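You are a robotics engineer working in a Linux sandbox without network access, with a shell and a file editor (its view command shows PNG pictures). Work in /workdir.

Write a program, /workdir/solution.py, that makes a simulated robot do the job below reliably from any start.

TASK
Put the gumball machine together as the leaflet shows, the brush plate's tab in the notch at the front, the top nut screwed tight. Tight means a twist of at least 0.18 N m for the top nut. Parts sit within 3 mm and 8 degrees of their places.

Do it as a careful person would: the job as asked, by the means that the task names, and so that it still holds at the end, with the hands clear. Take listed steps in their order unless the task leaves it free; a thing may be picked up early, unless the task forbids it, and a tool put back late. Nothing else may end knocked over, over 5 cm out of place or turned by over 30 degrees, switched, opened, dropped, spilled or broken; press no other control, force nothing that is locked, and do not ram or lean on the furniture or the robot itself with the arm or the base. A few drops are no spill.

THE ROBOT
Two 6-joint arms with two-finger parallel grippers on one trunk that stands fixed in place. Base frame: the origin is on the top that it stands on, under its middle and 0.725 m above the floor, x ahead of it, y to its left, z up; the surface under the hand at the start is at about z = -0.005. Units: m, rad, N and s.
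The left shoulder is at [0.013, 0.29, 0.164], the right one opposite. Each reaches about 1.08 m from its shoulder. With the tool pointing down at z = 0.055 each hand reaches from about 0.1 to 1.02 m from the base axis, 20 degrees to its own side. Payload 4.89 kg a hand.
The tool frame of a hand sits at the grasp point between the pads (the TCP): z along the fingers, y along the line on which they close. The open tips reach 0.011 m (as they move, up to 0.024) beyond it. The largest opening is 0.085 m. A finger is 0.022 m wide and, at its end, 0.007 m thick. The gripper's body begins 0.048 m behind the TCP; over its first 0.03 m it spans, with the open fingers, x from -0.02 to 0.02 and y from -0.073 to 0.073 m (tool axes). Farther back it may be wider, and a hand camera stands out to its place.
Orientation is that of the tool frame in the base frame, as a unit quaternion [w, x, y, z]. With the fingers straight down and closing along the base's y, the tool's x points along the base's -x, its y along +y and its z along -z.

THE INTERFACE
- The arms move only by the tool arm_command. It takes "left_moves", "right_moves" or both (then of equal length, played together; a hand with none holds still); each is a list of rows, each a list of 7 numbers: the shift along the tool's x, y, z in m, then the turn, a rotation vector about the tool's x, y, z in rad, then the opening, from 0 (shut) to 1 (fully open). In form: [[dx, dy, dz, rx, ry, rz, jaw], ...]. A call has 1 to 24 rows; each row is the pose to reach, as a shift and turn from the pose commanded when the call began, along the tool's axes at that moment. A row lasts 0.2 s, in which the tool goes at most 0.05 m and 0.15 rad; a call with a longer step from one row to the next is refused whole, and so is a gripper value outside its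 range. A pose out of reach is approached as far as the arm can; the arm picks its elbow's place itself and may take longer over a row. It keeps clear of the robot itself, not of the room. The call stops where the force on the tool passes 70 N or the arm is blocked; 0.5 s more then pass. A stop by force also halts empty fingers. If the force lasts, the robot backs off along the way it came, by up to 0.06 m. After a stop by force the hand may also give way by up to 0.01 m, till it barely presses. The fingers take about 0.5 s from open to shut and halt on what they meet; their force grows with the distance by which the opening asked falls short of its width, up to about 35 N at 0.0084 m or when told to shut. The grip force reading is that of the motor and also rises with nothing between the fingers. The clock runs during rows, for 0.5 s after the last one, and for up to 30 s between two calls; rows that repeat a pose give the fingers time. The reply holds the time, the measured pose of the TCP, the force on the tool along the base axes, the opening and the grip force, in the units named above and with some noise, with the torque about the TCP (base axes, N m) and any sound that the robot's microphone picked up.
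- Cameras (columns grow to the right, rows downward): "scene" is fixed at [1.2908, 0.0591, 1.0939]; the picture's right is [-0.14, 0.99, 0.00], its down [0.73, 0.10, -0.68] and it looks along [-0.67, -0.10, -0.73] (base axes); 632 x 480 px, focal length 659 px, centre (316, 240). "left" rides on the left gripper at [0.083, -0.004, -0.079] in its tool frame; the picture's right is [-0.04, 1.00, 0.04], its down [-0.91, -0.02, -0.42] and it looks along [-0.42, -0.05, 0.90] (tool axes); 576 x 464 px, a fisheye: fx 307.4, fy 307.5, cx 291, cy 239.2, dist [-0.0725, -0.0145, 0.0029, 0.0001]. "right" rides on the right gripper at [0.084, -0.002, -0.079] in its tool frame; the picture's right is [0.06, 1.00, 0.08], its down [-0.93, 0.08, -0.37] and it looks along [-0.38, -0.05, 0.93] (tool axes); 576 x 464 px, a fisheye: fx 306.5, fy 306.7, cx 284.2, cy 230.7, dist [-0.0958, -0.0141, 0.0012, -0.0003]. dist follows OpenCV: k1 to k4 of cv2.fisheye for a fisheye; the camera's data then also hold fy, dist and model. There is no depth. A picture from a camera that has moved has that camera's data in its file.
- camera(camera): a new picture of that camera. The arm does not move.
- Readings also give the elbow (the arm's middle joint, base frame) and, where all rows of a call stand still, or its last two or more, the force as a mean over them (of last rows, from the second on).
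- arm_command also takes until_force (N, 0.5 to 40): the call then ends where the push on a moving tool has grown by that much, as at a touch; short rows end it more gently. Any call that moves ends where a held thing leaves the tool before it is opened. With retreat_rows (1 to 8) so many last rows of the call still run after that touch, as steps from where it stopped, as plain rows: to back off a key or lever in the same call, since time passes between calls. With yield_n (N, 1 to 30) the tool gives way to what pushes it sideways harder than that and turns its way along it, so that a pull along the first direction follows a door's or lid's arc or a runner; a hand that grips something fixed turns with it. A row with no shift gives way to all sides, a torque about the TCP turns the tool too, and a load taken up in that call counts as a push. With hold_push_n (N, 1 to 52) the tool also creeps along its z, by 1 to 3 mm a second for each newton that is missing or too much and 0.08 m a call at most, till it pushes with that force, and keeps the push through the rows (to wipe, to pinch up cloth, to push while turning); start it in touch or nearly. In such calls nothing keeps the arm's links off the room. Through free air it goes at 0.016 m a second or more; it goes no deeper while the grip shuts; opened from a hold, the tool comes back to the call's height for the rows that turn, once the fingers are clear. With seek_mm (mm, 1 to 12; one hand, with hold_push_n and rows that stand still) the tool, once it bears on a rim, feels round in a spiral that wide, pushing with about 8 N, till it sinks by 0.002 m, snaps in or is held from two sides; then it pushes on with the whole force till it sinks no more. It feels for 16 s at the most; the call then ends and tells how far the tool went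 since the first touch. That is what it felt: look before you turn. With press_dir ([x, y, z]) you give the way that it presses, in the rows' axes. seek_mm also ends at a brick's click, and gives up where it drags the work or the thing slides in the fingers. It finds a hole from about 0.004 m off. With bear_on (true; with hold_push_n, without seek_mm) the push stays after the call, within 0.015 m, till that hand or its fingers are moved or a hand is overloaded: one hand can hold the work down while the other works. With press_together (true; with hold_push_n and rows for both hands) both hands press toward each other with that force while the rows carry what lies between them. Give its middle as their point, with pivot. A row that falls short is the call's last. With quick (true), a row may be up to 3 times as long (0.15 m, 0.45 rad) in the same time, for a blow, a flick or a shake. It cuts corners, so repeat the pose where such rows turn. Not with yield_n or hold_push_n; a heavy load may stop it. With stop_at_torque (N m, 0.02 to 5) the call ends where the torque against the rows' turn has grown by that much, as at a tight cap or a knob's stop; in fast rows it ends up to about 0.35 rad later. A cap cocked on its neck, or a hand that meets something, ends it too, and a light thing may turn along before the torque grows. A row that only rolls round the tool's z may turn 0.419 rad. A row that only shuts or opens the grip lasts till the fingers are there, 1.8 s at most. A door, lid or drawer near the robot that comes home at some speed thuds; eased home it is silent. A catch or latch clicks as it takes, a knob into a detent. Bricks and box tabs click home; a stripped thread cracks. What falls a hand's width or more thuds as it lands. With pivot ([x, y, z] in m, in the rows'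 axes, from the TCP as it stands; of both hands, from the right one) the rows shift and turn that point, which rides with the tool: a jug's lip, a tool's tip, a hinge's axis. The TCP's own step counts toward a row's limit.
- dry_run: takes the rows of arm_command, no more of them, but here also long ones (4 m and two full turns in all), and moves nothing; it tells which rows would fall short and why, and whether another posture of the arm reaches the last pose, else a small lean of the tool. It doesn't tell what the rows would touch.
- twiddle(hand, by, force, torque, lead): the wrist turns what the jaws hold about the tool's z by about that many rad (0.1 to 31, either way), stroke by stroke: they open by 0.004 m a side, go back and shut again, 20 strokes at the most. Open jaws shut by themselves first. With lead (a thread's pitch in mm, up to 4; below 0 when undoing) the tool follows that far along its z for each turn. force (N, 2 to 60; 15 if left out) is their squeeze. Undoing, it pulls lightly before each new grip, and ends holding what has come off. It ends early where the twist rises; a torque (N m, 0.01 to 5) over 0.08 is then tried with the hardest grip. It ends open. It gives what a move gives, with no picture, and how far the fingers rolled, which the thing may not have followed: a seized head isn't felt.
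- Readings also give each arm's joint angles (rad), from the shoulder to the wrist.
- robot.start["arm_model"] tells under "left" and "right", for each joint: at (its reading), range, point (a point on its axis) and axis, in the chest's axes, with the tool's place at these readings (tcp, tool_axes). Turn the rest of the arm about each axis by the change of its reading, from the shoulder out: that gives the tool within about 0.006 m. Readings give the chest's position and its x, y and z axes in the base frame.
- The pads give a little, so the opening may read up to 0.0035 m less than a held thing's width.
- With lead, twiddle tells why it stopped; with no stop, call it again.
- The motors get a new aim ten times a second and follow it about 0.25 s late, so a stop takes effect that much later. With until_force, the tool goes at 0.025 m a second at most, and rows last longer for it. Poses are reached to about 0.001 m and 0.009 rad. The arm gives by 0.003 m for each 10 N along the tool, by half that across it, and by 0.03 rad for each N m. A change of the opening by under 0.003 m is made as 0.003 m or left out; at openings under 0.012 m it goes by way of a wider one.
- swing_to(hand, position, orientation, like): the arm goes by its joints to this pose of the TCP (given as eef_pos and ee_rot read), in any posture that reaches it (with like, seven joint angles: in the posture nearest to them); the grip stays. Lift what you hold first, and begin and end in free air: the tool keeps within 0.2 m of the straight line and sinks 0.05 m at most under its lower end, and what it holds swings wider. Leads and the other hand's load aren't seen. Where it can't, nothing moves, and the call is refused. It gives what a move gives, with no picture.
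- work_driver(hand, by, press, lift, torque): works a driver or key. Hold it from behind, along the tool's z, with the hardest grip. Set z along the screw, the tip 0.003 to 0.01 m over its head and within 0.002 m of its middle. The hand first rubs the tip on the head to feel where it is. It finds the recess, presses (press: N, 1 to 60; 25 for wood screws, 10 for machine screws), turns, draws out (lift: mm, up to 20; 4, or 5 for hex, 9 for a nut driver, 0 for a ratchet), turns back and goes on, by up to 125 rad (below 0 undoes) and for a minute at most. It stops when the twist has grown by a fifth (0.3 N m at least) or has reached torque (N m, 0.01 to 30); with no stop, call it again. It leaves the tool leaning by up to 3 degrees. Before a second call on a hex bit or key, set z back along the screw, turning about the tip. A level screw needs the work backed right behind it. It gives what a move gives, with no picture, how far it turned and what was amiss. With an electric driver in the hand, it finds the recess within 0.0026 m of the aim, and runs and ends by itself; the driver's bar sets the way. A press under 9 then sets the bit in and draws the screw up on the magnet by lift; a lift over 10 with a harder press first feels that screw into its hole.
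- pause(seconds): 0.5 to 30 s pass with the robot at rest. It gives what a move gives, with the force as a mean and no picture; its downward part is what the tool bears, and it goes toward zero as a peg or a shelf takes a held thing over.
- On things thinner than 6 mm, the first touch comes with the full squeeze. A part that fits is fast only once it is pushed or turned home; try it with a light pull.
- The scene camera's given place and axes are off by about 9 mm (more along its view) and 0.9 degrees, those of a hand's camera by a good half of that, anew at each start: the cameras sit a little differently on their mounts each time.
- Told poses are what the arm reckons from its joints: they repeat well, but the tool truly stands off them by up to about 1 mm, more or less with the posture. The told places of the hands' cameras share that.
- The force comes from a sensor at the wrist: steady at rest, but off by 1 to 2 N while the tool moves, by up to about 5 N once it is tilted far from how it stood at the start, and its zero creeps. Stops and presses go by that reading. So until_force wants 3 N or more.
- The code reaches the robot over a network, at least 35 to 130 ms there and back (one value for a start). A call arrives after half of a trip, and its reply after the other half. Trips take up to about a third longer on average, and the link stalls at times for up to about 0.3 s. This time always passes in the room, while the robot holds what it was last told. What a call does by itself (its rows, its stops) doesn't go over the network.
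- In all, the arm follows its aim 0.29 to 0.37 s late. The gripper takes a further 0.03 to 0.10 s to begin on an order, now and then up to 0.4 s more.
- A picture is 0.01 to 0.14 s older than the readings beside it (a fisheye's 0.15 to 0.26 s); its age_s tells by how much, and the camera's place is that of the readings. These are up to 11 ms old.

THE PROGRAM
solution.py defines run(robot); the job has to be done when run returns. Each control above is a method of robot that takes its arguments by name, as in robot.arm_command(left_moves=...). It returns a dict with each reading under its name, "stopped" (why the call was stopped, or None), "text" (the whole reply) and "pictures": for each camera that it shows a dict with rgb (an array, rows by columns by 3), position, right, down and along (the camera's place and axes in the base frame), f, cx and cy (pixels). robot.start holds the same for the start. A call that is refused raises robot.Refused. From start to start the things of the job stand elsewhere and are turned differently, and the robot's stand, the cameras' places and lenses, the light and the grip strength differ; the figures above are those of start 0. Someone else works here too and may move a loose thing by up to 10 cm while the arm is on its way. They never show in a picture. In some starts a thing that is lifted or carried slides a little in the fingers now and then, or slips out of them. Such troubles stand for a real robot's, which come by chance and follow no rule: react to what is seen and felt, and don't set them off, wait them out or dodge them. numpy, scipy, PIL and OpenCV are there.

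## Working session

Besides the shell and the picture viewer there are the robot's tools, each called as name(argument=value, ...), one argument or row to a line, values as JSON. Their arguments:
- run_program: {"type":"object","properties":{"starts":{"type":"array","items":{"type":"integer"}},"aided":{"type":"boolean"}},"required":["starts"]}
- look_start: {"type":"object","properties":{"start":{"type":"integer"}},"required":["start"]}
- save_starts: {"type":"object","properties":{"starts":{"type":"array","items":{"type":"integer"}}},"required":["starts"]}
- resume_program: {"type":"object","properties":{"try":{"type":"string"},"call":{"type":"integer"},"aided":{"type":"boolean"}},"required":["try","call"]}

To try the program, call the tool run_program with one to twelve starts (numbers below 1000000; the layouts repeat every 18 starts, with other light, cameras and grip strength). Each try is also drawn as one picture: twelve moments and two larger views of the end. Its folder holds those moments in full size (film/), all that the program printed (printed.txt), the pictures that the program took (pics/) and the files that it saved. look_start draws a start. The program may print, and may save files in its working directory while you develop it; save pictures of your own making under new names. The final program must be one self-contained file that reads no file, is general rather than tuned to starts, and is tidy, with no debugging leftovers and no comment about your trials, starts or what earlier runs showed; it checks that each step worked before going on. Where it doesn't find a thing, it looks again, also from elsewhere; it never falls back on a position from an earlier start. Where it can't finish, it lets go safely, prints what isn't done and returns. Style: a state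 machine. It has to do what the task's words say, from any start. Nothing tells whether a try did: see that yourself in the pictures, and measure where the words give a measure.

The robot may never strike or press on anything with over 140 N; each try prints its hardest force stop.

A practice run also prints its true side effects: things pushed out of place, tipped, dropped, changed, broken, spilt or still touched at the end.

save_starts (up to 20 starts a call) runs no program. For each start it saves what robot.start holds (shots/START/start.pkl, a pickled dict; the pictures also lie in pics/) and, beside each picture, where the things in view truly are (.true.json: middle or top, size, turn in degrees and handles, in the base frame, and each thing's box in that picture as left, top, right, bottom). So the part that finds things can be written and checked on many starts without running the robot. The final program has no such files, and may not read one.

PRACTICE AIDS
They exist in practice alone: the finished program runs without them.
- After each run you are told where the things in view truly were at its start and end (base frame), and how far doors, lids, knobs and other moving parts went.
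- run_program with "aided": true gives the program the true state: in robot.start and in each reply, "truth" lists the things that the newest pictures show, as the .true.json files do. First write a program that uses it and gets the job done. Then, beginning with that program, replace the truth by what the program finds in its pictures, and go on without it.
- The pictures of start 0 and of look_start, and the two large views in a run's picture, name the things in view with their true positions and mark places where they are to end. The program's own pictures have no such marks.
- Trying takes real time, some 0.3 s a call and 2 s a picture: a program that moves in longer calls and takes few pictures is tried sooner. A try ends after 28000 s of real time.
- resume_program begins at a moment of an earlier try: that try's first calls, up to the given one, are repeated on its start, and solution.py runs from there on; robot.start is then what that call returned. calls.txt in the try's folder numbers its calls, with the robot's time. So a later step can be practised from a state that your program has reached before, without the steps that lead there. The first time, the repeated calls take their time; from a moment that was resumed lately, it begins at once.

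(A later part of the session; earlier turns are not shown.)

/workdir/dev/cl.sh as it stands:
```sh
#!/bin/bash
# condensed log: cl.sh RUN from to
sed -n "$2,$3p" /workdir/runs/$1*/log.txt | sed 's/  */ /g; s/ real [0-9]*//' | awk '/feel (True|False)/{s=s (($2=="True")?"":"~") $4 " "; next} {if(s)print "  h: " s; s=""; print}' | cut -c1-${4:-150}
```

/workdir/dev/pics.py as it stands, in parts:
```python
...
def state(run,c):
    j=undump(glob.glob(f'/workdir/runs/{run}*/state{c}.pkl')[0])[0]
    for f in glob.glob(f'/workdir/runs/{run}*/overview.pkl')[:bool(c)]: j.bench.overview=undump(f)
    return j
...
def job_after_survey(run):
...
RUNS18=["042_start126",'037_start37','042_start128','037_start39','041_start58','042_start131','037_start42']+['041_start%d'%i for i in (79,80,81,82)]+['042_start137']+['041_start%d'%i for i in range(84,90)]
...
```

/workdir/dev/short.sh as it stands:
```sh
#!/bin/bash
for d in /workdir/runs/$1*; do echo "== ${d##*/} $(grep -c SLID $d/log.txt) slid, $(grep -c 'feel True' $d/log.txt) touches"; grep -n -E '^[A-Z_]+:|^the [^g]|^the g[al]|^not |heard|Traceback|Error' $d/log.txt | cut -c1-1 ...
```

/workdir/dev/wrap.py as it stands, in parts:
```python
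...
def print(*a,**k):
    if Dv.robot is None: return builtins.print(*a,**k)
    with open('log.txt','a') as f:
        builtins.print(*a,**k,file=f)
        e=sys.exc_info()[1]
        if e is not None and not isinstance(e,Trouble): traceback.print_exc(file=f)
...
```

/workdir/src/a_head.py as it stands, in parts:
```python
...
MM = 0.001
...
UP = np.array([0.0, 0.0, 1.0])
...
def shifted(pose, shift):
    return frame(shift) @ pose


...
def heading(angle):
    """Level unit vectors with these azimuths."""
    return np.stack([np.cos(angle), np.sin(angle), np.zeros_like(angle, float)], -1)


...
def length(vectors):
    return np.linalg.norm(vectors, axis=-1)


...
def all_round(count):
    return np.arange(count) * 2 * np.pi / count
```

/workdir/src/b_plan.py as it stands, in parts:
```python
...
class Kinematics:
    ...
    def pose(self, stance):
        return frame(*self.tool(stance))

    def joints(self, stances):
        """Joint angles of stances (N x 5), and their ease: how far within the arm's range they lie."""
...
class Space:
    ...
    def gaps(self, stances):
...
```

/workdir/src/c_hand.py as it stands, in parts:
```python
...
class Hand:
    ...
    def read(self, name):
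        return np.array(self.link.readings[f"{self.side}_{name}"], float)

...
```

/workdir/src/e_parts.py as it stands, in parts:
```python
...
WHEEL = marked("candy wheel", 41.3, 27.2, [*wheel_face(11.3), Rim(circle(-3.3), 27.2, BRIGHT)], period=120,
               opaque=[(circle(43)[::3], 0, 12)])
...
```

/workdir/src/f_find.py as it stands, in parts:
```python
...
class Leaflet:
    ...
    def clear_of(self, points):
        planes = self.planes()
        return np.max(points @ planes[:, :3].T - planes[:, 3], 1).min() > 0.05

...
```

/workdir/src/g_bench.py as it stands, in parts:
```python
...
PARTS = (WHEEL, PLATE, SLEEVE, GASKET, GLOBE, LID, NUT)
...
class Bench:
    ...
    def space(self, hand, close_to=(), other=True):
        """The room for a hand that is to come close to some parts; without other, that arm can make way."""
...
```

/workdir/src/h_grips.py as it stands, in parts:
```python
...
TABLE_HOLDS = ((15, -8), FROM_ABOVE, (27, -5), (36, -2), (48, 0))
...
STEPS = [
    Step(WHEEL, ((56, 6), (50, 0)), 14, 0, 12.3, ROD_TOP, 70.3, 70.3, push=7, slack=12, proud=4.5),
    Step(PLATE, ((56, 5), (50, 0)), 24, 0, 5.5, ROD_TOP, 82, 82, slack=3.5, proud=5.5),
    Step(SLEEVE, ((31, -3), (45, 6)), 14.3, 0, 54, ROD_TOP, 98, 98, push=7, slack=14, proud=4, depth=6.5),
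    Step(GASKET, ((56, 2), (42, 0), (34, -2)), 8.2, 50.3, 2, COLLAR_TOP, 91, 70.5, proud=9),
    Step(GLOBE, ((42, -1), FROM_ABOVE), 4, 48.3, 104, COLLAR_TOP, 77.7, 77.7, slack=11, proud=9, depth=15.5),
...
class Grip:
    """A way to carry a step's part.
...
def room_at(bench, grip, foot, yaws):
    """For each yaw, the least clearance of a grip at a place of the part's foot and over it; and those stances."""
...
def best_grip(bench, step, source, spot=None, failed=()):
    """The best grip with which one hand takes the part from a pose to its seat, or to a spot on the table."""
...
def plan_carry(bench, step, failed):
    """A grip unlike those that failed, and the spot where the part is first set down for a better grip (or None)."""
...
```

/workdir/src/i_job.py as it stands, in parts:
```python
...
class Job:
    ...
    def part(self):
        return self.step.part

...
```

run_program(
  starts=[749,753,746,757],
  aided=true,
)

```text
start 749: the program ran to its end; ended at 1513 s after 611 calls; force stops 0; side effects: none; picture: runs/088_start749/film.png
truly, at the start (base frame, m): candy wheel middle [0.785, -0.389, 0.013], turned 82.0 degrees; brush plate middle [0.716, -0.132, 0.007], turned 140.0 degrees; rod sleeve middle [0.678, -0.449, 0.041], turned -48.0 degrees; gasket middle [0.583, -0.579, 0.002], turned -88.0 degrees; globe middle [0.623, 0.093, 0.06], turned 6.0 degrees; gumball machine lid middle [0.539, -0.447, 0.015], turned 3.0 degrees; top nut middle [0.619, -0.14, 0.011], turned 78.0 degrees; gumball machine base middle [0.598, -0.25, 0.121], turned 89.0 degrees; thumb nut middle [0.502, 0.285, 0.012], turned 11.0 degrees; thumb nut middle [0.493, 0.355, 0.012], turned 18.0 degrees; leaflet middle [0.288, -0.438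, 0.133], turned 94.0 degrees; scrap tray middle [0.679, 0.296, 0.011], turned 81.0 degrees
truly, at the end (base frame, m): candy wheel middle [0.592, -0.25, 0.089], turned -31.0 degrees; brush plate middle [0.608, -0.251, 0.096], turned 89.0 degrees; rod sleeve middle [0.592, -0.25, 0.149], turned -69.0 degrees; gasket middle [0.593, -0.249, 0.079], turned -55.0 degrees; globe middle [0.592, -0.25, 0.145], turned -149.0 degrees; gumball machine lid middle [0.592, -0.25, 0.217], turned 30.0 degrees; top nut middle [0.592, -0.25, 0.247], turned -34.0 degrees; leaflet middle [0.288, -0.438, 0.133], turned 94.0 degrees; gumball machine base middle [0.598, -0.25, 0.121], turned 89.0 degrees

start 753: the program ran to its end; ended at 920 s after 387 calls; force stops 0; side effects: none; picture: runs/088_start753/film.png
truly, at the start (base frame, m): candy wheel middle [0.435, 0.321, 0.011], turned -13.0 degrees; brush plate middle [0.187, 0.288, 0.005], turned -14.0 degrees; rod sleeve middle [0.295, 0.557, 0.04], turned 67.0 degrees; gasket middle [0.397, 0.773, 0.0], turned -30.0 degrees; globe middle [0.282, 0.103, 0.059], turned -64.0 degrees; gumball machine lid middle [0.451, 0.548, 0.013], turned 163.0 degrees; top nut middle [0.424, 0.236, 0.009], turned 136.0 degrees; gumball machine base middle [0.307, 0.416, 0.121], turned -115.0 degrees; leaflet middle [0.652, 0.539, 0.134], turned -101.0 degrees; thumb nut middle [0.417, -0.15, 0.009], turned -151.0 degrees
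truly, at the end (base frame, m): candy wheel middle [0.313, 0.413, 0.089], turned 8.0 degrees; brush plate middle [0.298, 0.42, 0.096], turned -115.0 degrees; rod sleeve middle [0.312, 0.413, 0.149], turned 31.0 degrees; gasket middle [0.312, 0.413, 0.078], turned -52.0 degrees; globe middle [0.312, 0.413, 0.146], turned -4.0 degrees; gumball machine lid middle [0.313, 0.413, 0.219], turned 154.0 degrees; top nut middle [0.313, 0.413, 0.249], turned 72.0 degrees; gumball machine base middle [0.307, 0.416, 0.121], turned -115.0 degrees; scrap tray middle [0.279, -0.144, 0.008], turned -100.0 degrees

start 746: the program ran to its end; ended at 902 s after 391 calls; force stops 0; side effects: none; picture: runs/088_start746/film.png
truly, at the start (base frame, m): candy wheel middle [0.16, 0.651, 0.004], turned -121.0 degrees; brush plate middle [0.198, 0.315, -0.001], turned -176.0 degrees; rod sleeve middle [0.257, 0.852, 0.031], turned -130.0 degrees; gasket middle [0.159, 0.846, -0.006], turned -106.0 degrees; globe middle [0.158, 0.148, 0.049], turned -172.0 degrees; gumball machine lid middle [0.34, 0.686, 0.006], turned 154.0 degrees; top nut middle [0.342, 0.241, 0.002], turned 68.0 degrees; thumb nut middle [0.404, -0.049, 0.004], turned 157.0 degrees; thumb nut middle [0.415, -0.099, 0.004], turned -180.0 degrees; thumb nut middle [0.406, -0.164, 0.004], turned 179.0 degrees; leaflet middle [0.593, -0.246, 0.122], turned -91.0 degrees; scrap tray middle [0.241, -0.058, 0.004], turned -83.0 degrees; clamp plate middle [0.404, -0.273, -0.002], turned -91.0 degrees
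truly, at the end (base frame, m): candy wheel middle [0.265, 0.474, 0.077], turned -109.0 degrees; brush plate middle [0.251, 0.48, 0.083], turned -112.0 degrees; rod sleeve middle [0.264, 0.474, 0.133], turned -146.0 degrees; gasket middle [0.264, 0.474, 0.067], turned -107.0 degrees; globe middle [0.265, 0.474, 0.129], turned -84.0 degrees; gumball machine lid middle [0.265, 0.475, 0.198], turned 116.0 degrees; top nut middle [0.264, 0.474, 0.226], turned -52.0 degrees; gumball machine base middle [0.259, 0.476, 0.107], turned -112.0 degrees

start 757: the program ran to its end; ended at 1059 s after 433 calls; force stops 0; side effects: none; picture: runs/088_start757/film.png
truly, at the start (base frame, m): candy wheel middle [0.226, -0.279, 0.009], turned 146.0 degrees; brush plate middle [0.273, -0.051, 0.004], turned 157.0 degrees; rod sleeve middle [0.496, -0.221, 0.037], turned 144.0 degrees; gasket middle [0.762, -0.349, -0.001], turned 98.0 degrees; globe middle [0.175, 0.133, 0.056], turned 65.0 degrees; gumball machine lid middle [0.462, -0.427, 0.011], turned 150.0 degrees; top nut middle [0.147, -0.052, 0.007], turned 162.0 degrees; leaflet middle [0.337, -0.601, 0.118], turned 130.0 degrees; gumball machine base middle [0.345, -0.166, 0.116], turned 121.0 degrees
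truly, at the end (base frame, m): candy wheel middle [0.339, -0.17, 0.085], turned 1.0 degrees; brush plate middle [0.353, -0.16, 0.091], turned 121.0 degrees; rod sleeve middle [0.34, -0.17, 0.143], turned 158.0 degrees; gasket middle [0.34, -0.169, 0.074], turned 113.0 degrees; globe middle [0.339, -0.171, 0.139], turned 19.0 degrees; gumball machine lid middle [0.34, -0.17, 0.21], turned -170.0 degrees; top nut middle [0.339, -0.169, 0.239], turned 54.0 degrees
```

```bash
cd /workdir && dev/short.sh 088; dev/cl.sh 088_start749 1 60; ls runs/087_start749 runs/087_start749/pics | head -60; cat runs/087_start749/calls.txt | cut -c1-100 | sed -n 28,70p
```

```text
== 088_start746 1 slid, 29 touches
160:the lid is not where it was
== 088_start749 2 slid, 27 touches
153:CARRY: the globe slipped out of the fingers
186:GRASP: the globe slipped out of the fingers
260:SET_DOWN: the top nut slipped out of the fingers
288:the top nut is not where it was
== 088_start753 3 slid, 16 touches
== 088_start757 2 slid, 16 touches
170:the top nut is not where it was
186:    ! 339 heard: thud
188:CARRY: the top nut slipped out of the fingers
[call 0 t 0] 0 SURVEY
[call 32 t 96] 0 CHOOSE
 grip right (27, -5) 0 yaws 142 182 room 6 [0.8162 0.0185]
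[call 32 t 96] 0 APPROACH
 fit candy wheel pic 13 agree 0.98 seen 1.00 shift [-0.6 0.9 0. ] yaw -0.1 true-est [-0. -1. 1.] tall -1 yaw -0
 fit candy wheel pic 14 agree 1.00 seen 1.00 shift [-0. 0. 0.] yaw -0.0 true-est [-0. -1. 1.] tall -1 yaw -0
[call 38 t 124] 0 GRASP
 fit candy wheel pic 15 agree 1.00 seen 0.67 shift [0.3 0.4 0. ] yaw 0.4 true-est [-0. -0. 1.] tall +0 yaw 0
 hold pic 16 agree 0.89 free 0.89 slide [0.1 0. 0.1] turn [-0. -0. 0.1] true-est [-1. 0. -0.] tall -1 yaw 0
[call 46 t 134] 0 SET_DOWN
 route [[0.79, -0.39, 0.04, 2.48], [0.79, -0.39, 0.16, 2.48], [0.82, 0.02, 0.16, 3.18], [0.82, 0.02, 0.04, 3.18], [0.82, 0.02, 0.04, 3.18]]
 hold pic 17 agree 0.99 free 0.99 slide [-0.3 0.1 -0.2] turn [-0. 0. 0.1] true-est [-0. -1. 0.] tall +0 yaw -0
  h: 0.1 
[call 54 t 157] 0 CHOOSE
 grip left (50, 0) 0 yaws 243 89 room 31 
[call 54 t 157] 0 SIGHT
 fit base pic 20 agree 0.89 seen 2.00 shift [-0.5 0.7 1. ] yaw -0.9 true-est [ 0. -1. -2.] tall -1 yaw 1
[call 64 t 182] 0 APPROACH
 fit candy wheel pic 21 agree 1.00 seen 1.00 shift [-0.5 -1.2 0. ] yaw -0.7 true-est [1. 1. 1.] tall -1 yaw -0
 fit candy wheel pic 22 agree 1.00 seen 1.00 shift [0.1 0.1 0. ] yaw -0.0 true-est [1. 0. 1.] tall -1 yaw -0
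[call 69 t 194] 0 GRASP
 fit candy wheel pic 23 agree 0.95 seen 0.61 shift [0.4 0.2 0. ] yaw 0.2 true-est [1. 0. 1.] tall +0 yaw -0
 hold pic 24 agree 0.89 free 0.97 slide [0. 0.3 0. ] turn [ 0.2 0. -0.1] true-est [0. 1. 0.] tall +0 yaw -0
[call 77 t 204] 0 CARRY
 route planner
[call 80 t 222] 0 AIM
 hold pic 25 agree 0.87 free 0.98 slide [ 0.2 -0.5 0.2] turn [ 0.8 -0. -0.6] true-est [0. 0. 1.] tall +0 yaw 0
 fit base pic 25 agree 0.00 seen 0.00 shift [0. 0. 0.] yaw 0.0 true-est [ 0. -1. -1.] tall -1 yaw 1
 hold pic 26 agree 0.91 free 0.97 slide [ 0. -0. 0.1] turn [ 0.2 0. -0.2] true-est [ 1. -0. 0.] tall +1 yaw 0
[call 83 t 224] 0 LOWER
 hold pic 27 agree 0.89 free 0.98 slide [-0.1 0.1 -0.1] turn [ 0.1 0. -0. ] true-est [ 1. -0. -0.] tall +1 yaw -0
  h: ~185.7 ~141.1 ~96.2 70.3 
[call 90 t 247] 0 RELEASE
[call 93 t 253] 0 INSPECT
 fit base pic 30 agree 0.90 seen 2.52 shift [ 0.1 -0.1 0.1] yaw 0.5 true-est [ 0. -1. -1.] tall -1 yaw 0
 sits True candy wheel pic 30 agree 0.91 seen 3.0 off [0.2 0.7 0.8] tilt 0.4 yaw 0.2 true-est [ 0. 0. -0.] tall -1 yaw 0
[call 99 t 259] 0 NEXT
[call 99 t 259] 1 CHOOSE
 grip left (27, -5) 0 yaws 110 110 room 16 [ 0.8217 -0.0735]
[call 99 t 259] 1 APPROACH
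 fit brush plate pic 31 agree 0.76 seen 1.00 shift [-1.1 0.3 0. ] yaw -0.3 true-est [ 0. -1. 0.] tall -0 yaw 0
 fit brush plate pic 32 agree 0.87 seen 1.00 shift [0.1 0.3 0. ] yaw 0.3 true-est [-0. -1. 0.] tall -0 yaw -0
[call 103 t 269] 1 GRASP
 fit brush plate pic 33 agree 0.83 seen 0.75 shift [ 0.5 -0.1 0. ] yaw 0.8 true-est [-0. -1. 0.] tall -0 yaw -1
 hold pic 34 agree 0.68 free 0.66 slide [-0.2 -0.2 -0.1] turn [ 0.2 0. -0.5] true-est [ 0. -2. 0.] tall -0 yaw -1
[call 111 t 280] 1 SET_DOWN
 route [[0.7, -0.14, 0.04, 1.92], [0.82, -0.07, 0.04, 1.9], [0.82, -0.07, 0.04, 1.9]]
 hold pic 35 agree 0.73 free 0.71 slide [-0.1 -0.1 -0. ] turn [-0.1 0. 0.2] true-est [-0. -1. -0.] tall +1 yaw -1
  h: 0.2 
[call 118 t 296] 1 CHOOSE
 grip left (50, 0) 0 yaws 230 179 room 26 
[call 118 t 296] 1 SIGHT
 fit base pic 38 agree 0.80 seen 1.74 shift [-0.6 -0.3 -0.4] yaw 0.6 true-est [ 1. -1. -0.] tall -1 yaw -0
[call 126 t 317] 1 APPROACH
 fit brush plate pic 39 agree 0.90 seen 1.00 shift [-0.7 -0.4 0. ] yaw 2.5 true-est [-1. -1. 0.] tall -0 yaw -0
 fit brush plate pic 40 agree 0.94 seen 1.00 shift [-0. -0.1 0. ] yaw -0.1 true-est [-1. -0. 0.] tall -0 yaw -0
[call 132 t 331] 1 GRASP
runs/087_start749:
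calls.txt
film
film.png
pics
printed.txt
solution.py

runs/087_start749/pics:
000_left.json
000_left.png
000_right.json
000_right.png
000_scene.json
000_scene.png
005_left.json
005_left.png
008_left.json
008_left.png
010_left.json
010_left.png
013_left.json
013_left.png
015_left.json
015_left.png
020_right.json
020_right.png
022_right.json
022_right.png
025_right.json
025_right.png
027_right.json
027_right.png
030_right.json
030_right.png
034_right.json
034_right.png
038_left.json
038_left.png
042_left.json
042_left.png
048_right.json
048_right.png
050_right.json
050_right.png
053_right.json
053_right.png
055_right.json
055_right.png
059_right.json
059_right.png
062_right.json
062_right.png
065_right.json
065_right.png
067_right.json
067_right.png
070_right.json
070_right.png
074_right.json
28 90.2 s arm_command
29 90.3 s camera
30 93.2 s arm_command
31 97.2 s arm_command
32 97.4 s camera
33 115.3 s arm_command
34 119.5 s arm_command
35 123.6 s arm_command
36 123.7 s camera
37 126.0 s arm_command
38 126.1 s camera
39 131.6 s arm_command
40 131.7 s camera
41 133.9 s arm_command
42 134.1 s camera
43 141.6 s arm_command
44 145.4 s arm_command
45 145.5 s camera
46 151.3 s arm_command
47 151.5 s camera
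48 160.0 s arm_command
49 160.2 s camera
50 166.6 s arm_command
51 166.7 s camera
52 168.9 s arm_command
53 169.1 s camera
54 176.5 s arm_command
55 180.1 s arm_command
56 180.3 s camera
57 186.1 s arm_command
58 186.3 s camera
59 195.5 s arm_command
60 195.6 s camera
61 202.1 s arm_command
62 202.2 s camera
63 204.4 s arm_command
64 204.6 s camera
65 211.9 s arm_command
66 215.5 s arm_command
67 215.6 s camera
68 221.5 s arm_command
69 221.6 s camera
70 230.6 s arm_command
```

```bash
cd /workdir && cat src/b_plan.py
```

```text
# ---------------------------------------------------------------------------------------------
# Arm kinematics and path planning
#
# A "stance" is (swing, reach, height, turn, lean): the azimuth of the arm's plane, the place of
# the wrist in that plane, the azimuth (from that plane) toward which the hand's back leans, and
# that lean. With a positive lean the hand's camera comes to stand over the finger tips.
# ---------------------------------------------------------------------------------------------

UPPER_ARM, FOREARM, WRIST_SIDE, WRIST_OUT, WRIST_TO_TCP = 0.425, 0.392, 0.134, 0.1, 0.242
SWING, REACH, HEIGHT, TURN, LEAN = range(5)
STANCE_METRES = np.array([0.6, 1.0, 1.0, 0.22, 0.26])
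MAX_OPENING = 0.085
PAD_HALF_WIDTH, PAD_TIP = 0.011, 0.0235

# Balls that cover an arm: share of the upper arm, of the forearm, offset sideways and along
# the second wrist axis, radius.
ARM_BALLS = np.array(
    [(0, 0, side, 0, 0.083 if 0.08 < side < 0.15 else 0.063) for side in (0.0, 0.05, 0.1, 0.138, 0.158)]
    + [(along, 0, 0.138, 0, 0.043 if 0.3 < along < 0.75 else 0.055) for along in np.linspace(0.1, 0.9, 16)]
    + [(1, 0, side, 0, 0.068) for side in (0.155, 0.11, 0.06, 0.02)]
    + [(1, along, 0.007, 0, 0.046 if along > 0.2 else 0.058) for along in np.linspace(0.14, 0.88, 8)]
    + [(1, 0.95, -0.028, 0, 0.048)] + [(1, 1, side, 0, 0.05) for side in (-0.022, 0.03, 0.08)]
    + [(1, 1, WRIST_SIDE - 0.02, -0.035, 0.048)] + [(1, 1, WRIST_SIDE, out, 0.05) for out in (-0.028, 0.015, 0.055)])
SHOULDER_BALLS, UPPER_BALLS, FOREARM_BALLS = 5, 21, 30

# Balls (x, y, z, radius) that cover the mast between the arms.
MAST_BALLS = np.array(
    [(0, 0, 0.03, 0.06), (0.04, 0, 0.08, 0.04), (-0.05, 0, 0.09, 0.04), (-0.09, 0, 0.09, 0.04)]
    + [(-0.01 - 0.165 * up, 0, 0.09 + 0.69 * up, 0.023) for up in np.linspace(0, 1, 28)]
    + [(-0.13, y, 0.85, 0.07) for y in (-0.05, 0.05)])


def tool_axes(yaw, lean):
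    """Tool axes (columns) of a hand whose back leans toward the azimuth yaw."""
    yaw, lean = np.broadcast_arrays(yaw, lean)
    back, cos, sin = heading(yaw), np.cos(lean)[..., None], np.sin(lean)[..., None]
    return np.stack([sin * UP - cos * back, heading(yaw + np.pi / 2), -sin * back - cos * UP], -1)


def raised(stances, rise):
    return stances + rise * np.eye(5)[HEIGHT]


def pad_tip(opening):
    """How far the finger tips reach beyond the TCP; they swing on links of 57 mm."""
    return PAD_TIP - 0.057 + np.sqrt(0.057 ** 2 - (opening / 2 - 0.0052) ** 2)


def finger_solids(opening):
    """Corners (tool frame) of convex bodies that cover what a hand's camera sees of the hand."""
    half, tip = opening / 2, pad_tip(opening) + 0.0005
    pad = 0.0115, [(half, tip), (half + 0.008, tip), (half + 0.014, tip - 0.005),
                   (half + 0.014, tip - 0.04), (half, tip - 0.04)]
    inner_link = 0.02, [(half + 0.003, tip - 0.038), (half + 0.016, tip - 0.038), (0.025, -0.065), (0.003, -0.06)]
    outer_link = 0.012, [(half + 0.01, tip - 0.041), (half + 0.032, tip - 0.044), (0.064 + half / 4, -0.066),
                         (0.02, -0.08)]
    palm = 0.016, [(0, -0.047), (0.03, -0.047), (0.06, -0.08), (0, -0.08)]
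    return [np.array([(x, side * y, z) for x in (-depth, depth) for y, z in corners])
            for depth, corners in (pad, inner_link, outer_link, palm) for side in (1, -1)]


def hand_balls(opening, camera):
    """Balls (x, y, z, radius) in the tool frame that cover a hand; the pads come last."""
    half = opening / 2
    balls = [(0, 0, z, 0.05) for z in (-0.262, -0.23, -0.195, -0.16)]
    balls += [(0, 0, -0.122, 0.045), (0, 0, -0.072, 0.03), (-0.044, 0, -0.098, 0.028),
              (camera[0], camera[1], camera[2] - 0.022, 0.026)]
    for y, z, radius in ((0.05, -0.08, 0.026), (0.05, -0.055, 0.026), (half + 0.018, -0.03, 0.023),
                         (half + 0.006, -0.008, 0.015), (half + 0.005, 0.011, 0.016)):
        balls += [(0, y, z, radius), (0, -y, z, radius)]
    return np.array(balls)


class Kinematics:
    """One arm; the left one is the mirror image of the right one."""

    def __init__(self, side, start):
        model = start["arm_model"][side]
        self.mirror = 1 if side == "right" else -1
        self.shoulder = np.add(model["point"][0], start["chest position"])
        self.limits = np.delete(model["range"], 2, 0) + [0.07, -0.07]

    def stance(self, tcp, yaw, lean, backward=False):
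        """Stances that put the TCP at these places; all arguments broadcast."""
        wrist = tcp - WRIST_TO_TCP * tool_axes(yaw, lean)[..., 2]
        out = (wrist - self.shoulder)[..., :2]
        reach = np.sqrt(np.maximum(length(out) ** 2 - WRIST_SIDE ** 2, 0)) * (-1 if backward else 1)
        swing = wrap(azimuth(out) - self.mirror * np.arctan2(WRIST_SIDE, reach))
        return np.stack(np.broadcast_arrays(swing, reach, wrist[..., 2], wrap(yaw - swing), lean), -1)

    def stance_of(self, pose, backward=False):
        lean = np.arctan2(pose[2, 0], -pose[2, 2])
        return self.stance(pose[:3, 3], azimuth(pose[:3, 1]) - np.pi / 2, lean, backward)

    def tool(self, stances):
        """TCP and tool axes."""
        swing, reach, height, turn, lean = np.moveaxis(stances, -1, 0)
        axes = tool_axes(swing + turn, lean)
        wrist = (self.shoulder * [1, 1, 0] + reach[..., None] * heading(swing) + height[..., None] * UP
                 + self.mirror * WRIST_SIDE * heading(swing + np.pi / 2))
        return wrist + WRIST_TO_TCP * axes[..., 2], axes

    def pose(self, stance):
        return frame(*self.tool(stance))

    def joints(self, stances):
        """Joint angles of stances (N x 5), and their ease: how far within the arm's range they lie."""
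        swing, reach, height, turn, lean = stances.T
        axes = tool_axes(self.mirror * turn, lean)
        pitch = np.arctan2(-axes[:, 0, 2], -axes[:, 2, 2])
        outward = np.stack([np.cos(pitch), 0 * pitch, -np.sin(pitch)], -1)
        ahead = reach - WRIST_OUT * outward[:, 0]
        above = height - WRIST_OUT * outward[:, 2] - self.shoulder[2]
        bend = (ahead ** 2 + above ** 2 - UPPER_ARM ** 2 - FOREARM ** 2) / (2 * UPPER_ARM * FOREARM)
        elbow = np.arccos(np.clip(bend, -1, 1))
        lift = np.arctan2(ahead, above) - np.arctan2(FOREARM * np.sin(elbow),
                                                     UPPER_ARM + FOREARM * np.cos(elbow))
        roll = np.arctan2(np.sum(outward * axes[..., 1], -1), -np.sum(outward * axes[..., 0], -1))
        joints = np.stack([self.mirror * swing, lift, elbow, lift + elbow - pitch,
                           np.arccos(axes[:, 1, 2]), roll], -1)
        inside = np.min(np.minimum(joints - self.limits[:, 0], self.limits[:, 1] - joints), -1)
        return joints, np.min([inside, elbow - 0.3, np.abs(reach) - 0.06, 2.47 - joints[:, 4]], 0)

    def balls(self, stances, in_tool):
        """Centres (N x B x 3) and radii of the balls that cover the arm and ride on its tool."""
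        joints, _ = self.joints(stances)
        ahead = heading(stances[:, SWING])

        def in_plane(angle):
            return np.sin(angle)[:, None] * ahead + np.cos(angle)[:, None] * UP

        forearm = joints[:, 1] + joints[:, 2]
        links = np.stack([UPPER_ARM * in_plane(joints[:, 1]), FOREARM * in_plane(forearm),
                          self.mirror * heading(stances[:, SWING] + np.pi / 2),
                          in_plane(forearm - joints[:, 3] + np.pi / 2)], 1)
        tcp, axes = self.tool(stances)
        centres = np.concatenate([self.shoulder + ARM_BALLS[:, :4] @ links,
                                  tcp[:, None] + in_tool[:, :3] @ axes.transpose(0, 2, 1)], 1)
        return centres, np.concatenate([ARM_BALLS[:, 4], in_tool[:, 3]])


def ball_gaps(centres, others, radii):
    """Distance of each centre (N x B x 3) from the nearest of other balls (M x 3 or N x M x 3)."""
    squares = (np.sum(centres ** 2, -1)[..., None] + np.sum(others ** 2, -1)[..., None, :]
               - 2 * centres @ np.swapaxes(others, -1, -2))
    return np.min(np.sqrt(np.maximum(squares, 0)) - radii, -1)


class Space:
    """The free room of one arm, with paths through it.

    posts are upright cylinders (x, y, radius, top, whether the gripper is meant to come close);
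    solids are convex, each given by its planes (outward normal, offset); balls cover the rest of
    the robot; load covers what the hand holds; swing is where the arm stands now.
    """

    CLUTTER_HEIGHT = 0.045

    def __init__(self, arm, swing, hand, load, table, posts, solids, balls):
        self.arm, self.table, self.solids = arm, table, solids
        self.in_tool = np.concatenate([hand, load])
        self.posts = posts
        self.balls = np.concatenate([balls, MAST_BALLS])
        self.load_from = len(ARM_BALLS) + len(hand)
        self.random = np.random.default_rng(0)
        self.swings = [self.last_swing(swing, sense) for sense in (-1, 1)]

    def last_swing(self, swing, sense):
        """How far the arm can swing before its shoulder meets something."""
        stances = np.outer(swing + sense * all_round(120), np.eye(5)[SWING]) + (0, 0.4, 0.6, 0, 0)
        gaps = self.gaps(stances)[:, :SHOULDER_BALLS].min(1)
        return stances[np.append(np.flatnonzero(gaps < min(0.004, gaps[0] - 0.001)), -1)[0], SWING]

    def clearance(self, stances):
        """The least of the arm's ease and its gaps to anything else."""
        shape, stances = np.shape(stances)[:-1], np.reshape(stances, (-1, 5))
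        result = np.where(np.searchsorted(self.swings, stances[:, SWING]) == 1, self.arm.joints(stances)[1], -1)
        reached = np.flatnonzero(result > -0.1)
        for first in range(0, len(reached), 200):
            batch = reached[first:first + 200]
            result[batch] = np.minimum(result[batch], self.gaps(stances[batch]).min(1))
        return result.reshape(shape)

    def gaps(self, stances):
        centres, radii = self.arm.balls(stances, self.in_tool)
        gaps = ball_gaps(centres, self.balls[:, :3], self.balls[:, 3])

        def limit(balls, distance):
            gaps[:, balls] = np.minimum(gaps[:, balls], distance)

        for x, y, radius, top, close in self.posts:
            balls = slice(len(ARM_BALLS) + 4 if close else None)
            aside, above = length(centres[:, balls, :2] - (x, y)) - radius, centres[:, balls, 2] - top
            limit(balls, np.hypot(np.maximum(aside, 0), np.maximum(above, 0)))
        for planes in self.solids:
            limit(slice(None), np.max(centres @ planes[:, :3].T - planes[:, 3], -1))
        links, hand = slice(SHOULDER_BALLS, len(ARM_BALLS)), slice(len(ARM_BALLS), self.load_from - 4)
        limit(links, centres[:, links, 2] - self.table - self.CLUTTER_HEIGHT)
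        limit(hand, centres[:, hand, 2] - self.table + 0.04)
        limit(slice(self.load_from, None), centres[:, self.load_from:, 2] - self.table)
        wrist, gripper = slice(FOREARM_BALLS, None), slice(len(ARM_BALLS) + 4, None)
        foot = self.arm.shoulder - np.outer([0.06, 0.13], UP)
        limit(wrist, ball_gaps(centres[:, wrist], foot, np.array([0.075, 0.1])))
        limit(wrist, ball_gaps(centres[:, wrist], centres[:, :UPPER_BALLS], radii[:UPPER_BALLS]))
        forearm = slice(UPPER_BALLS, FOREARM_BALLS + 3)
        limit(gripper, ball_gaps(centres[:, gripper], centres[:, forearm], radii[forearm]))
        gaps -= radii
        gaps[:, :SHOULDER_BALLS + 2] *= 4       # the shoulder moves on a fixed circle: it needs less room
        return gaps

    @staticmethod
    def line(start, goal, step=0.012):
        count = int(length((goal - start) * STANCE_METRES) / step) + 2
        return np.linspace(start, goal, count)

    def checker(self, start, goal, berth):
        """A test of stances on a way between two ends, near which the berth may be narrower."""
        ends = np.array([start, goal])
        room = self.clearance(ends)

        def passable(stances):
            apart = length((stances[:, None] - ends) * STANCE_METRES)
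            needed = np.where(apart < 0.05, room, np.maximum(room, 0) + 0.25 * (apart - 0.05)).min(1) - 0.003
            return (np.all(np.abs(np.diff(stances, axis=0)) < 1)
                    and np.all((self.clearance(stances) >= np.minimum(berth, needed)) | (apart[:, 0] < 0.02)))
        return passable

    def path(self, start, goal):
        """Stances from start to goal with as wide a berth as can be had, or None."""
        if self.clearance(goal) < -0.05 or self.gaps(goal[None]).min() < 0:
            return None

        def free(first, second):
            return passable(self.line(first, second))

        for berth, search in ((0.04, self.arch), (0.025, self.arch), (0.025, self.tree),
                              (0.012, self.arch), (0.012, self.tree), (0.002, self.tree)):
            passable = self.checker(start, goal, berth)
            path = search(start, goal, free)
            if path:
                return self.shortened(path, free)
        *lead, outside = self.way_out(start)
        rest = lead and self.path(outside, goal)
        return lead + rest if rest else None

    def way_out(self, start):
        """Small steps to more room from a stance in which the arm is hemmed in; only the start if there are none."""
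        path, steps = [start], 0.02 * np.concatenate([np.zeros((1, 5)), np.eye(5), -np.eye(5)]) / STANCE_METRES
        while len(path) < 30:
            if self.clearance(path[-1]) > 0.02:
                return path
            path.append(max(path[-1] + steps, key=self.clearance))
        return [start]

    @staticmethod
    def arch(start, goal, free):
        """Up, across and down, as low as will do; a hand that leans less turns more freely."""
        for lean, rise in itertools.product((90 * DEG, 49 * DEG), (0.0, 0.05, 0.1, 0.16, 0.22)):
            first, last = start.copy(), goal.copy()
            first[HEIGHT] = last[HEIGHT] = max(start[HEIGHT], goal[HEIGHT]) + rise
            first[LEAN], last[LEAN] = min(start[LEAN], lean), min(goal[LEAN], lean)
            if free(first, last) and free(start, first) and free(last, goal):
                return [start, first, last, goal]
        return None

    def tree(self, start, goal, free):
        """Two random trees, grown from both ends till they meet."""
        low, high = np.minimum(start, goal), np.maximum(start, goal)
        low = np.minimum(low, [low[SWING] - 0.7, 0.15, 0.3, -2.9, 35 * DEG])
        high = np.maximum(high, [high[SWING] + 0.7, 0.75, 0.72, 2.9, 0])
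        trees = [[[start]], [[goal]]]
        for attempt in range(500):
            target = self.random.uniform(low, high)
            tips = {}
            for which in (attempt % 2, 1 - attempt % 2):
                branches = trees[which]
                apart = length((np.array([branch[-1] for branch in branches]) - target) * STANCE_METRES)
                branch = branches[np.argmin(apart)]
                for stance in self.line(branch[-1], target, 0.08)[1:]:
                    if not free(branch[-1], stance):
                        break
                    branch = branch + [stance]
                    branches.append(branch)
                tips[which], target = branch, branch[-1]
            if np.allclose(tips[0][-1], tips[1][-1]):
                return tips[0] + tips[1][-2::-1]
        return None

    @staticmethod
    def shortened(path, free):
        kept, here = [path[0]], 0
        while here < len(path) - 1:
            here = next(there for there in range(len(path) - 1, here, -1)
                        if there == here + 1 or free(path[here], path[there]))
            kept.append(path[here])
        return kept
```

```bash
cd /workdir && cat dev/t_all.py && cat > dev/t_749.py <<'EOF'
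exec(open('/workdir/dev/pics.py').read())
j=state('088_start749',32);b=j.bench
t=b.things[WHEEL];t.pose[:2,3]=(0.86,-0.413)
print(b.leaflets,b.scale,b.table)
step=STEPS[0]
for hand in b.hands:
  for hold in TABLE_HOLDS+((56,6),(-15,-8),(-30,-5),(-45,0)):
    g=Grip(hand,step,hold,0)
    room,st=room_at(b,g,t.position,all_round(48))
    k=np.argmax(room);sp=b.space(hand,[WHEEL],other=False)
    gp=sp.gaps(st[:,k])
    print(hand.side,hold,'best room %.0f'%(room[k]*1e3),'yaw',k*7.5,'ease',hand.arm.joints(st[:,k])[1].round(2),'ball',gp.argmin(1),gp.min(1).round(3))
EOF
python dev/t_749.py; sed -n 130,214p src/f_find.py
```

```text
exec(open('/workdir/dev/pics.py').read())
rng=np.random.default_rng(1)
for run in RUNS18[int(sys.argv[1])::2]:
    j=job_after_survey(run);T=dict(j.bench.things);b=j.bench;s='';u=''
    for n,step in enumerate(STEPS):
        b.things=dict(T);b.built=list(PARTS[:n]);part=step.part
        for q in b.built: b.things.pop(q)
        try: g,sp=plan_carry(b,step,[]);s+=' %s%d:%.0f%s'%(g.hand.side[0],g.hold[0],g.room*1e3,'' if sp is None else '*')
        except Trouble: s+=' X'
        if part is GASKET:
            try: plan_press(b)
            except Trouble: s+='(noP)'
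        looks={WHEEL:UPTURNED_WHEEL,PLATE:UPTURNED_PLATE,LID:UPTURNED_LID}.get(part)
        src=b.things[part].position.copy();base=b.things[BASE].position
        for k in range(3 if looks else 0):
            for _ in range(100):
                x=src+rng.uniform(0,1)*(base-src)+rng.normal(0,.04,3)*(1,1,0)
                if all(length(x-t.position)>(q.radius+looks.radius)*b.scale*MM for q,t in b.things.items() if q is not part) and share_of(b.overview,x[None],lambda v:v.table)>.5: break
            b.things[part]=resting(looks,x,rng.uniform(0,7),b.scale)
            try: g,picks,_=plan_pinch(b,b.things[part],[]);u+=' %.0f'%(g.clearance(b,[part],picks)*1e3)
            except Trouble: u+=' X'
    print(run[-3:],s,'|',u,flush=True)
[Leaflet(x=np.float64(0.31577664427626373), y=np.float64(0.5153704522466009), facing=np.float64(6.171797382904879), width=np.float64(0.4329053744500828), table=np.float64(-0.002502344502491014)), Leaflet(x=np.float64(0.28688159880380887), y=np.float64(-0.44095348751814367), facing=np.float64(0.10291712533598599), width=np.float64(0.42754266459009393), table=np.float64(-0.002502344502491014))] 1.0930068294169526 -0.002502344502491014
left (15, -8) best room -300 yaw 0.0 ease [-0.3 -0.3] ball [39 40] [0.016 0.047]
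left (0, -11) best room -300 yaw 0.0 ease [-0.3 -0.3] ball [39 40] [-0.013  0.035]
left (27, -5) best room -300 yaw 0.0 ease [-0.3 -0.3] ball [39 40] [0.036 0.054]
left (36, -2) best room -300 yaw 0.0 ease [-0.3 -0.3] ball [39 40] [0.049 0.059]
left (48, 0) best room -300 yaw 0.0 ease [-0.3 -0.3] ball [28 10] [0.045 0.057]
left (56, 6) best room -300 yaw 0.0 ease [-0.3 -0.3] ball [28 10] [0.035 0.057]
left (-15, -8) best room -300 yaw 0.0 ease [-0.3 -0.3] ball [39 39] [-0.04   0.018]
left (-30, -5) best room -300 yaw 0.0 ease [-0.3 -0.3] ball [39 39] [-0.032 -0.005]
left (-45, 0) best room -300 yaw 0.0 ease [-0.3 -0.3] ball [36 36] [-0.025 -0.022]
right (15, -8) best room -20 yaw 157.5 ease [0.09 0.09] ball [11 10] [-0.02  -0.002]
right (0, -11) best room -33 yaw 0.0 ease [0.73 0.68] ball [11 11] [-0.033 -0.022]
right (27, -5) best room -16 yaw 157.5 ease [0.09 0.09] ball [11 10] [-0.016  0.006]
right (36, -2) best room -18 yaw 157.5 ease [0.08 0.08] ball [11 10] [-0.018  0.008]
right (48, 0) best room -26 yaw 120.0 ease [0.18 0.18] ball [11 11] [-0.026 -0.001]
right (56, 6) best room -36 yaw 112.5 ease [-0.01 -0.01] ball [12 12] [-0.036 -0.01 ]
right (-15, -8) best room -20 yaw 352.5 ease [0.66 0.66] ball [11 10] [-0.02  -0.003]
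right (-30, -5) best room -16 yaw 345.0 ease [0.6 0.6] ball [11 10] [-0.016  0.007]
right (-45, 0) best room -24 yaw 315.0 ease [0.38 0.38] ball [11 38] [-0.024 -0.007]

    FRONT = np.array([0.229, 0, 0])                             # in widths; both sheets begin here
    SHEETS = np.array([(-0.364, 0, 0.632), (-0.458, 0, 0)])

    def placed(self, points):
        return apply(upright((self.x, self.y, self.table), self.facing), self.width * np.array(points))

    def corners(self, margin=0.0):
        """The corners of both sheets (2 x 4 x 3, in widths), grown by a margin."""
        grown = margin / self.width
        return np.array([[self.FRONT + far * sheet + (2 * far - 1) * grown * unit(sheet) + (0, side * (0.5 + grown), 0)
                          for far, side in ((0, -1), (0, 1), (1, 1), (1, -1))] for sheet in self.SHEETS])

    def border(self, margin):
        corners = self.corners(margin)
        return np.linspace(corners, np.roll(corners, 1, 1), 9, axis=1)[:, 1:-1].reshape(2, -1, 3)

    def planes(self):
        slopes = np.array([0, 30, 60, 90, 120, 145, 171.5])[:, None] * DEG
        normals = np.concatenate([np.cos(slopes) * heading(self.facing) + np.sin(slopes) * UP,
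                                  heading(self.facing + np.array([-1, 1]) * np.pi / 2)])
        return np.column_stack([normals, np.max(self.placed(self.corners()) @ normals.T, (0, 1))])

    def contrast(self, views, margin):
        """How much more like paper the views look just inside of its outline than just outside."""
        inside, outside = (self.placed(self.border(side * margin)).reshape(-1, 3) for side in (-1, 1))
        eyes = np.array([view.eye for view in views])[:, None]
        rays, free = outside - eyes, True
        for corners in self.placed(self.corners()):
            sides = np.cross(corners - eyes, np.roll(corners, 1, 0) - eyes) @ rays.transpose(0, 2, 1)
            free = free & (np.abs(np.sign(sides).sum(1)) < 4)
        total, count = 0, 20
        for view, chosen in zip(views, free):
            pixels = view.pixels([inside[chosen], outside[chosen]])
            clear = sample(view.clear, pixels, cv2.INTER_NEAREST).all(0)
            total, count = total + np.sum((1, -1) @ sample(view.paper, pixels)[:, clear]), count + clear.sum()
        return total / count

    def merit(self, views, margin):
        """Its contrast, as far as there is print on its face."""
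        face = self.placed([self.border(-inset)[0] for inset in np.linspace(0.02, 0.12, 8)])
        return self.contrast(views, margin) * min(1, share_of(views, face, lambda view: view.ink) / 0.1)

    def clear_of(self, points):
        planes = self.planes()
        return np.max(points @ planes[:, :3].T - planes[:, 3], 1).min() > 0.05

    def slid(self, views, feet):
        """The leaflet at the best place along its width: where its sides are hidden, many places fit well."""
        places = self.placed(np.outer(np.linspace(-0.4, 0.4, 17), (0, 1, 0)))
        return max((replace(self, x=x, y=y) for x, y, _ in places),
                   key=lambda leaflet: leaflet.clear_of(feet) * leaflet.contrast(views, 0.025))

    def fitted(self, views, margin):
        values = np.array([self.x, self.y, self.facing, self.width])
        return Leaflet(*optimize.minimize(
            lambda values: -Leaflet(*values).contrast(views, margin), values, method="Nelder-Mead",
            options=dict(initial_simplex=values + margin * np.eye(5, 4, -1) * [1, 1, 4, 1], maxfev=70)).x)


def find_leaflets(views, feet):
    """The leaflets that the views show; none stands where the arms have their feet."""
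    cell = 0.02
    grid = MAP_CORNER - 0.2 + cell * np.moveaxis(np.indices((85, 140)), 0, -1)
    layers = []
    for height in np.arange(-0.04, 0.33, cell):
        pixels = [view.pixels(np.insert(grid, 2, height, -1)) for view in views]
        clear = np.array([sample(view.clear, at, cv2.INTER_NEAREST) for view, at in zip(views, pixels)])
        paper = np.array([sample(view.paper, at) for view, at in zip(views, pixels)])
        layers.append((np.sum(clear * paper, 0) / (clear.sum(0) + 0.5)) ** 2)
    templates = [Leaflet(0, 0, facing, 0.42) for facing in all_round(48)]
    scores = np.array([sum(-side * np.roll(layers[z + 2], (-x, -y), (0, 1)) for side in (-1, 1)
                           for x, y, z in np.rint(leaflet.placed(leaflet.border(0.035 * side)[0]) / cell).astype(int))
                       for leaflet in templates])
    peaks = np.argwhere(scores == ndimage.maximum_filter(scores, 7, mode="wrap"))
    guesses = [Leaflet(*grid[row, column], templates[turn].facing, 0.42)
               for turn, row, column in peaks[np.argsort(-scores[tuple(peaks.T)])[:150]]]
    guesses.sort(key=lambda guess: -guess.merit(views, 0.035))
    fits = [guess.fitted(views, 0.025).slid(views, feet).fitted(views, 0.02).fitted(views, 0.01)
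            for guess in guesses[:12]]
    scored, leaflets = [(fit.clear_of(feet) * fit.merit(views, 0.01), fit) for fit in fits], []
    for score, fit in sorted(scored, key=lambda pair: -pair[0]):
        if score > 0.35 and all(np.hypot(fit.x - other.x, fit.y - other.y) > 0.3 for other in leaflets):
            leaflets.append(replace(fit, width=fit.width - 0.007))      # white sheets bloom
    return leaflets
```

View /workdir/runs/087_start749/film.png

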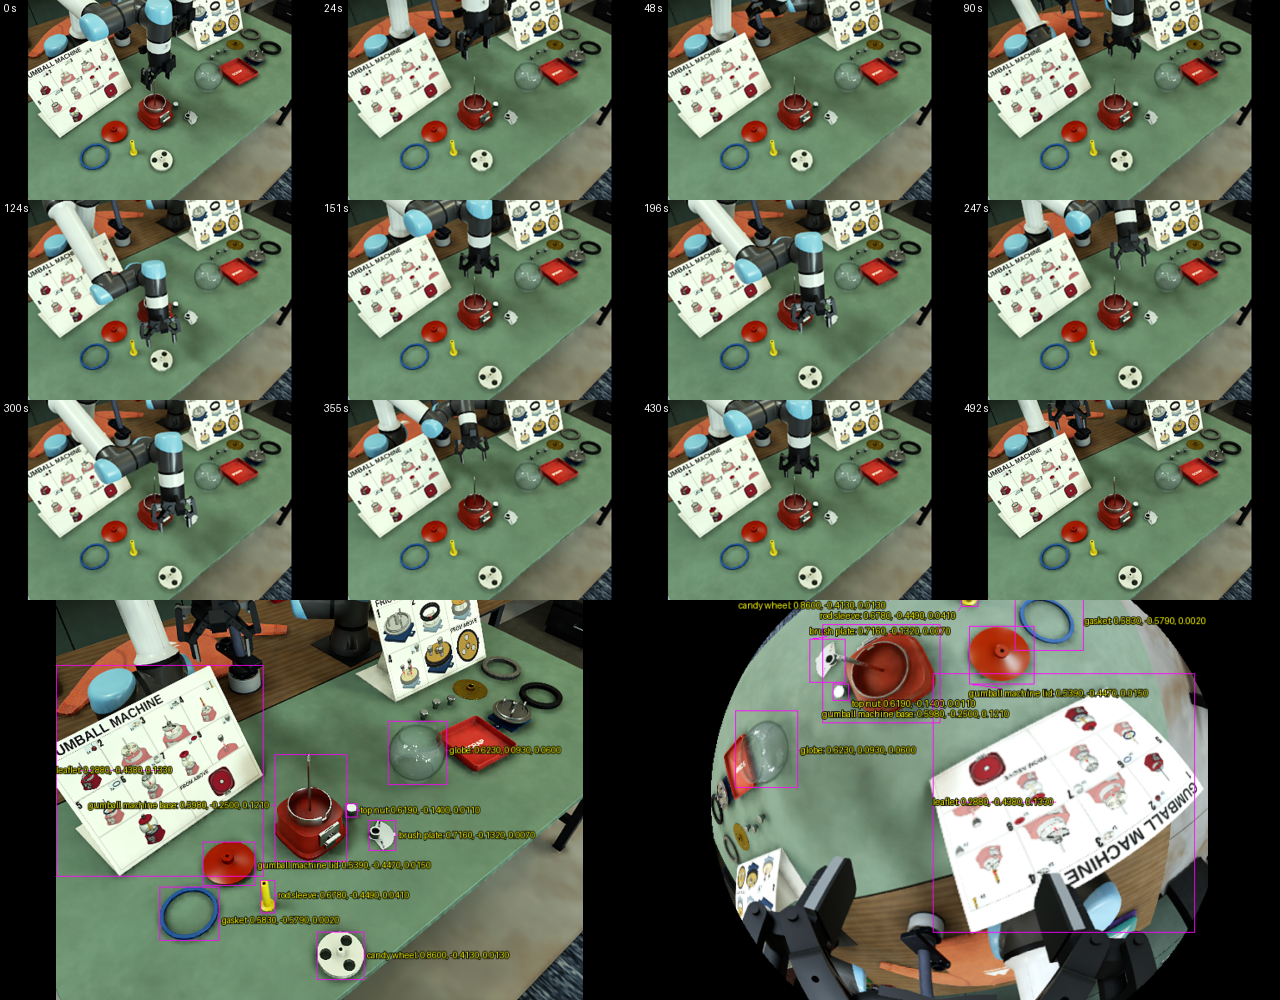

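```bash
cd /workdir && cat > dev/t_moved.py <<'EOF'
exec(open('/workdir/dev/pics.py').read())
tot=bad=0
for run in RUNS18[int(sys.argv[1])::2]:
    j=job_after_survey(run);T=dict(j.bench.things);b=j.bench;s=''
    for n,step in enumerate(STEPS):
        b.things=dict(T);b.built=list(PARTS[:n]);part=step.part
        for q in b.built: b.things.pop(q)
        t0=T[part];u=''
        for k,d in enumerate(0.09*heading(all_round(8))):
            x=t0.position+d
            if not(all(length(x-t.position)>(q.radius+part.radius)*b.scale*MM for q,t in b.things.items() if q is not part) and all(l.clear_of(x[None]+0.01*UP) for l in b.leaflets)): continue
            b.things[part]=replace(t0,pose=shifted(t0.pose,d));tot+=1
            try: plan_carry(b,step,[])
            except Trouble:
                bad+=1;u+=' %d%s(%.2f,%.2f)'%(k,'s' if best_grip(b,step,b.things[part].pose,b.things[part].pose) else 'g',*x[:2])
        if u: s+=' | '+part.name+u
    print(run[-3:],s,flush=True)
print(bad,tot)
EOF
(timeout 570 python dev/t_moved.py 0 > /tmp/m0.txt 2>&1 &) ; timeout 570 python dev/t_moved.py 1 > /tmp/m1.txt 2>&1; sleep 3; cat /tmp/m0.txt /tmp/m1.txt
```

```text
126 
128 
t58  | gasket 6g(0.70,-0.74) 7g(0.76,-0.71)
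t42 
t80  | brush plate 3g(0.14,0.36)
t82  | candy wheel 0g(0.92,-0.32) 1g(0.89,-0.26) 6g(0.83,-0.41) 7g(0.89,-0.39)
t84 
t86  | candy wheel 5g(0.07,-0.34) 6g(0.13,-0.37)
t37 
t39 
131 
t79  | brush plate 4g(0.03,0.06) 5g(0.06,-0.00) | lid 3g(0.14,0.36)
t81 
137  | candy wheel 0g(0.87,-0.39) 1g(0.85,-0.32) 6g(0.78,-0.48) 7g(0.85,-0.45) | gasket 6g(0.58,-0.67) 7g(0.64,-0.64) | top nut 7g(0.68,-0.20)
t85 
t87  | brush plate 3g(0.13,0.37)
t89 
11 398
```

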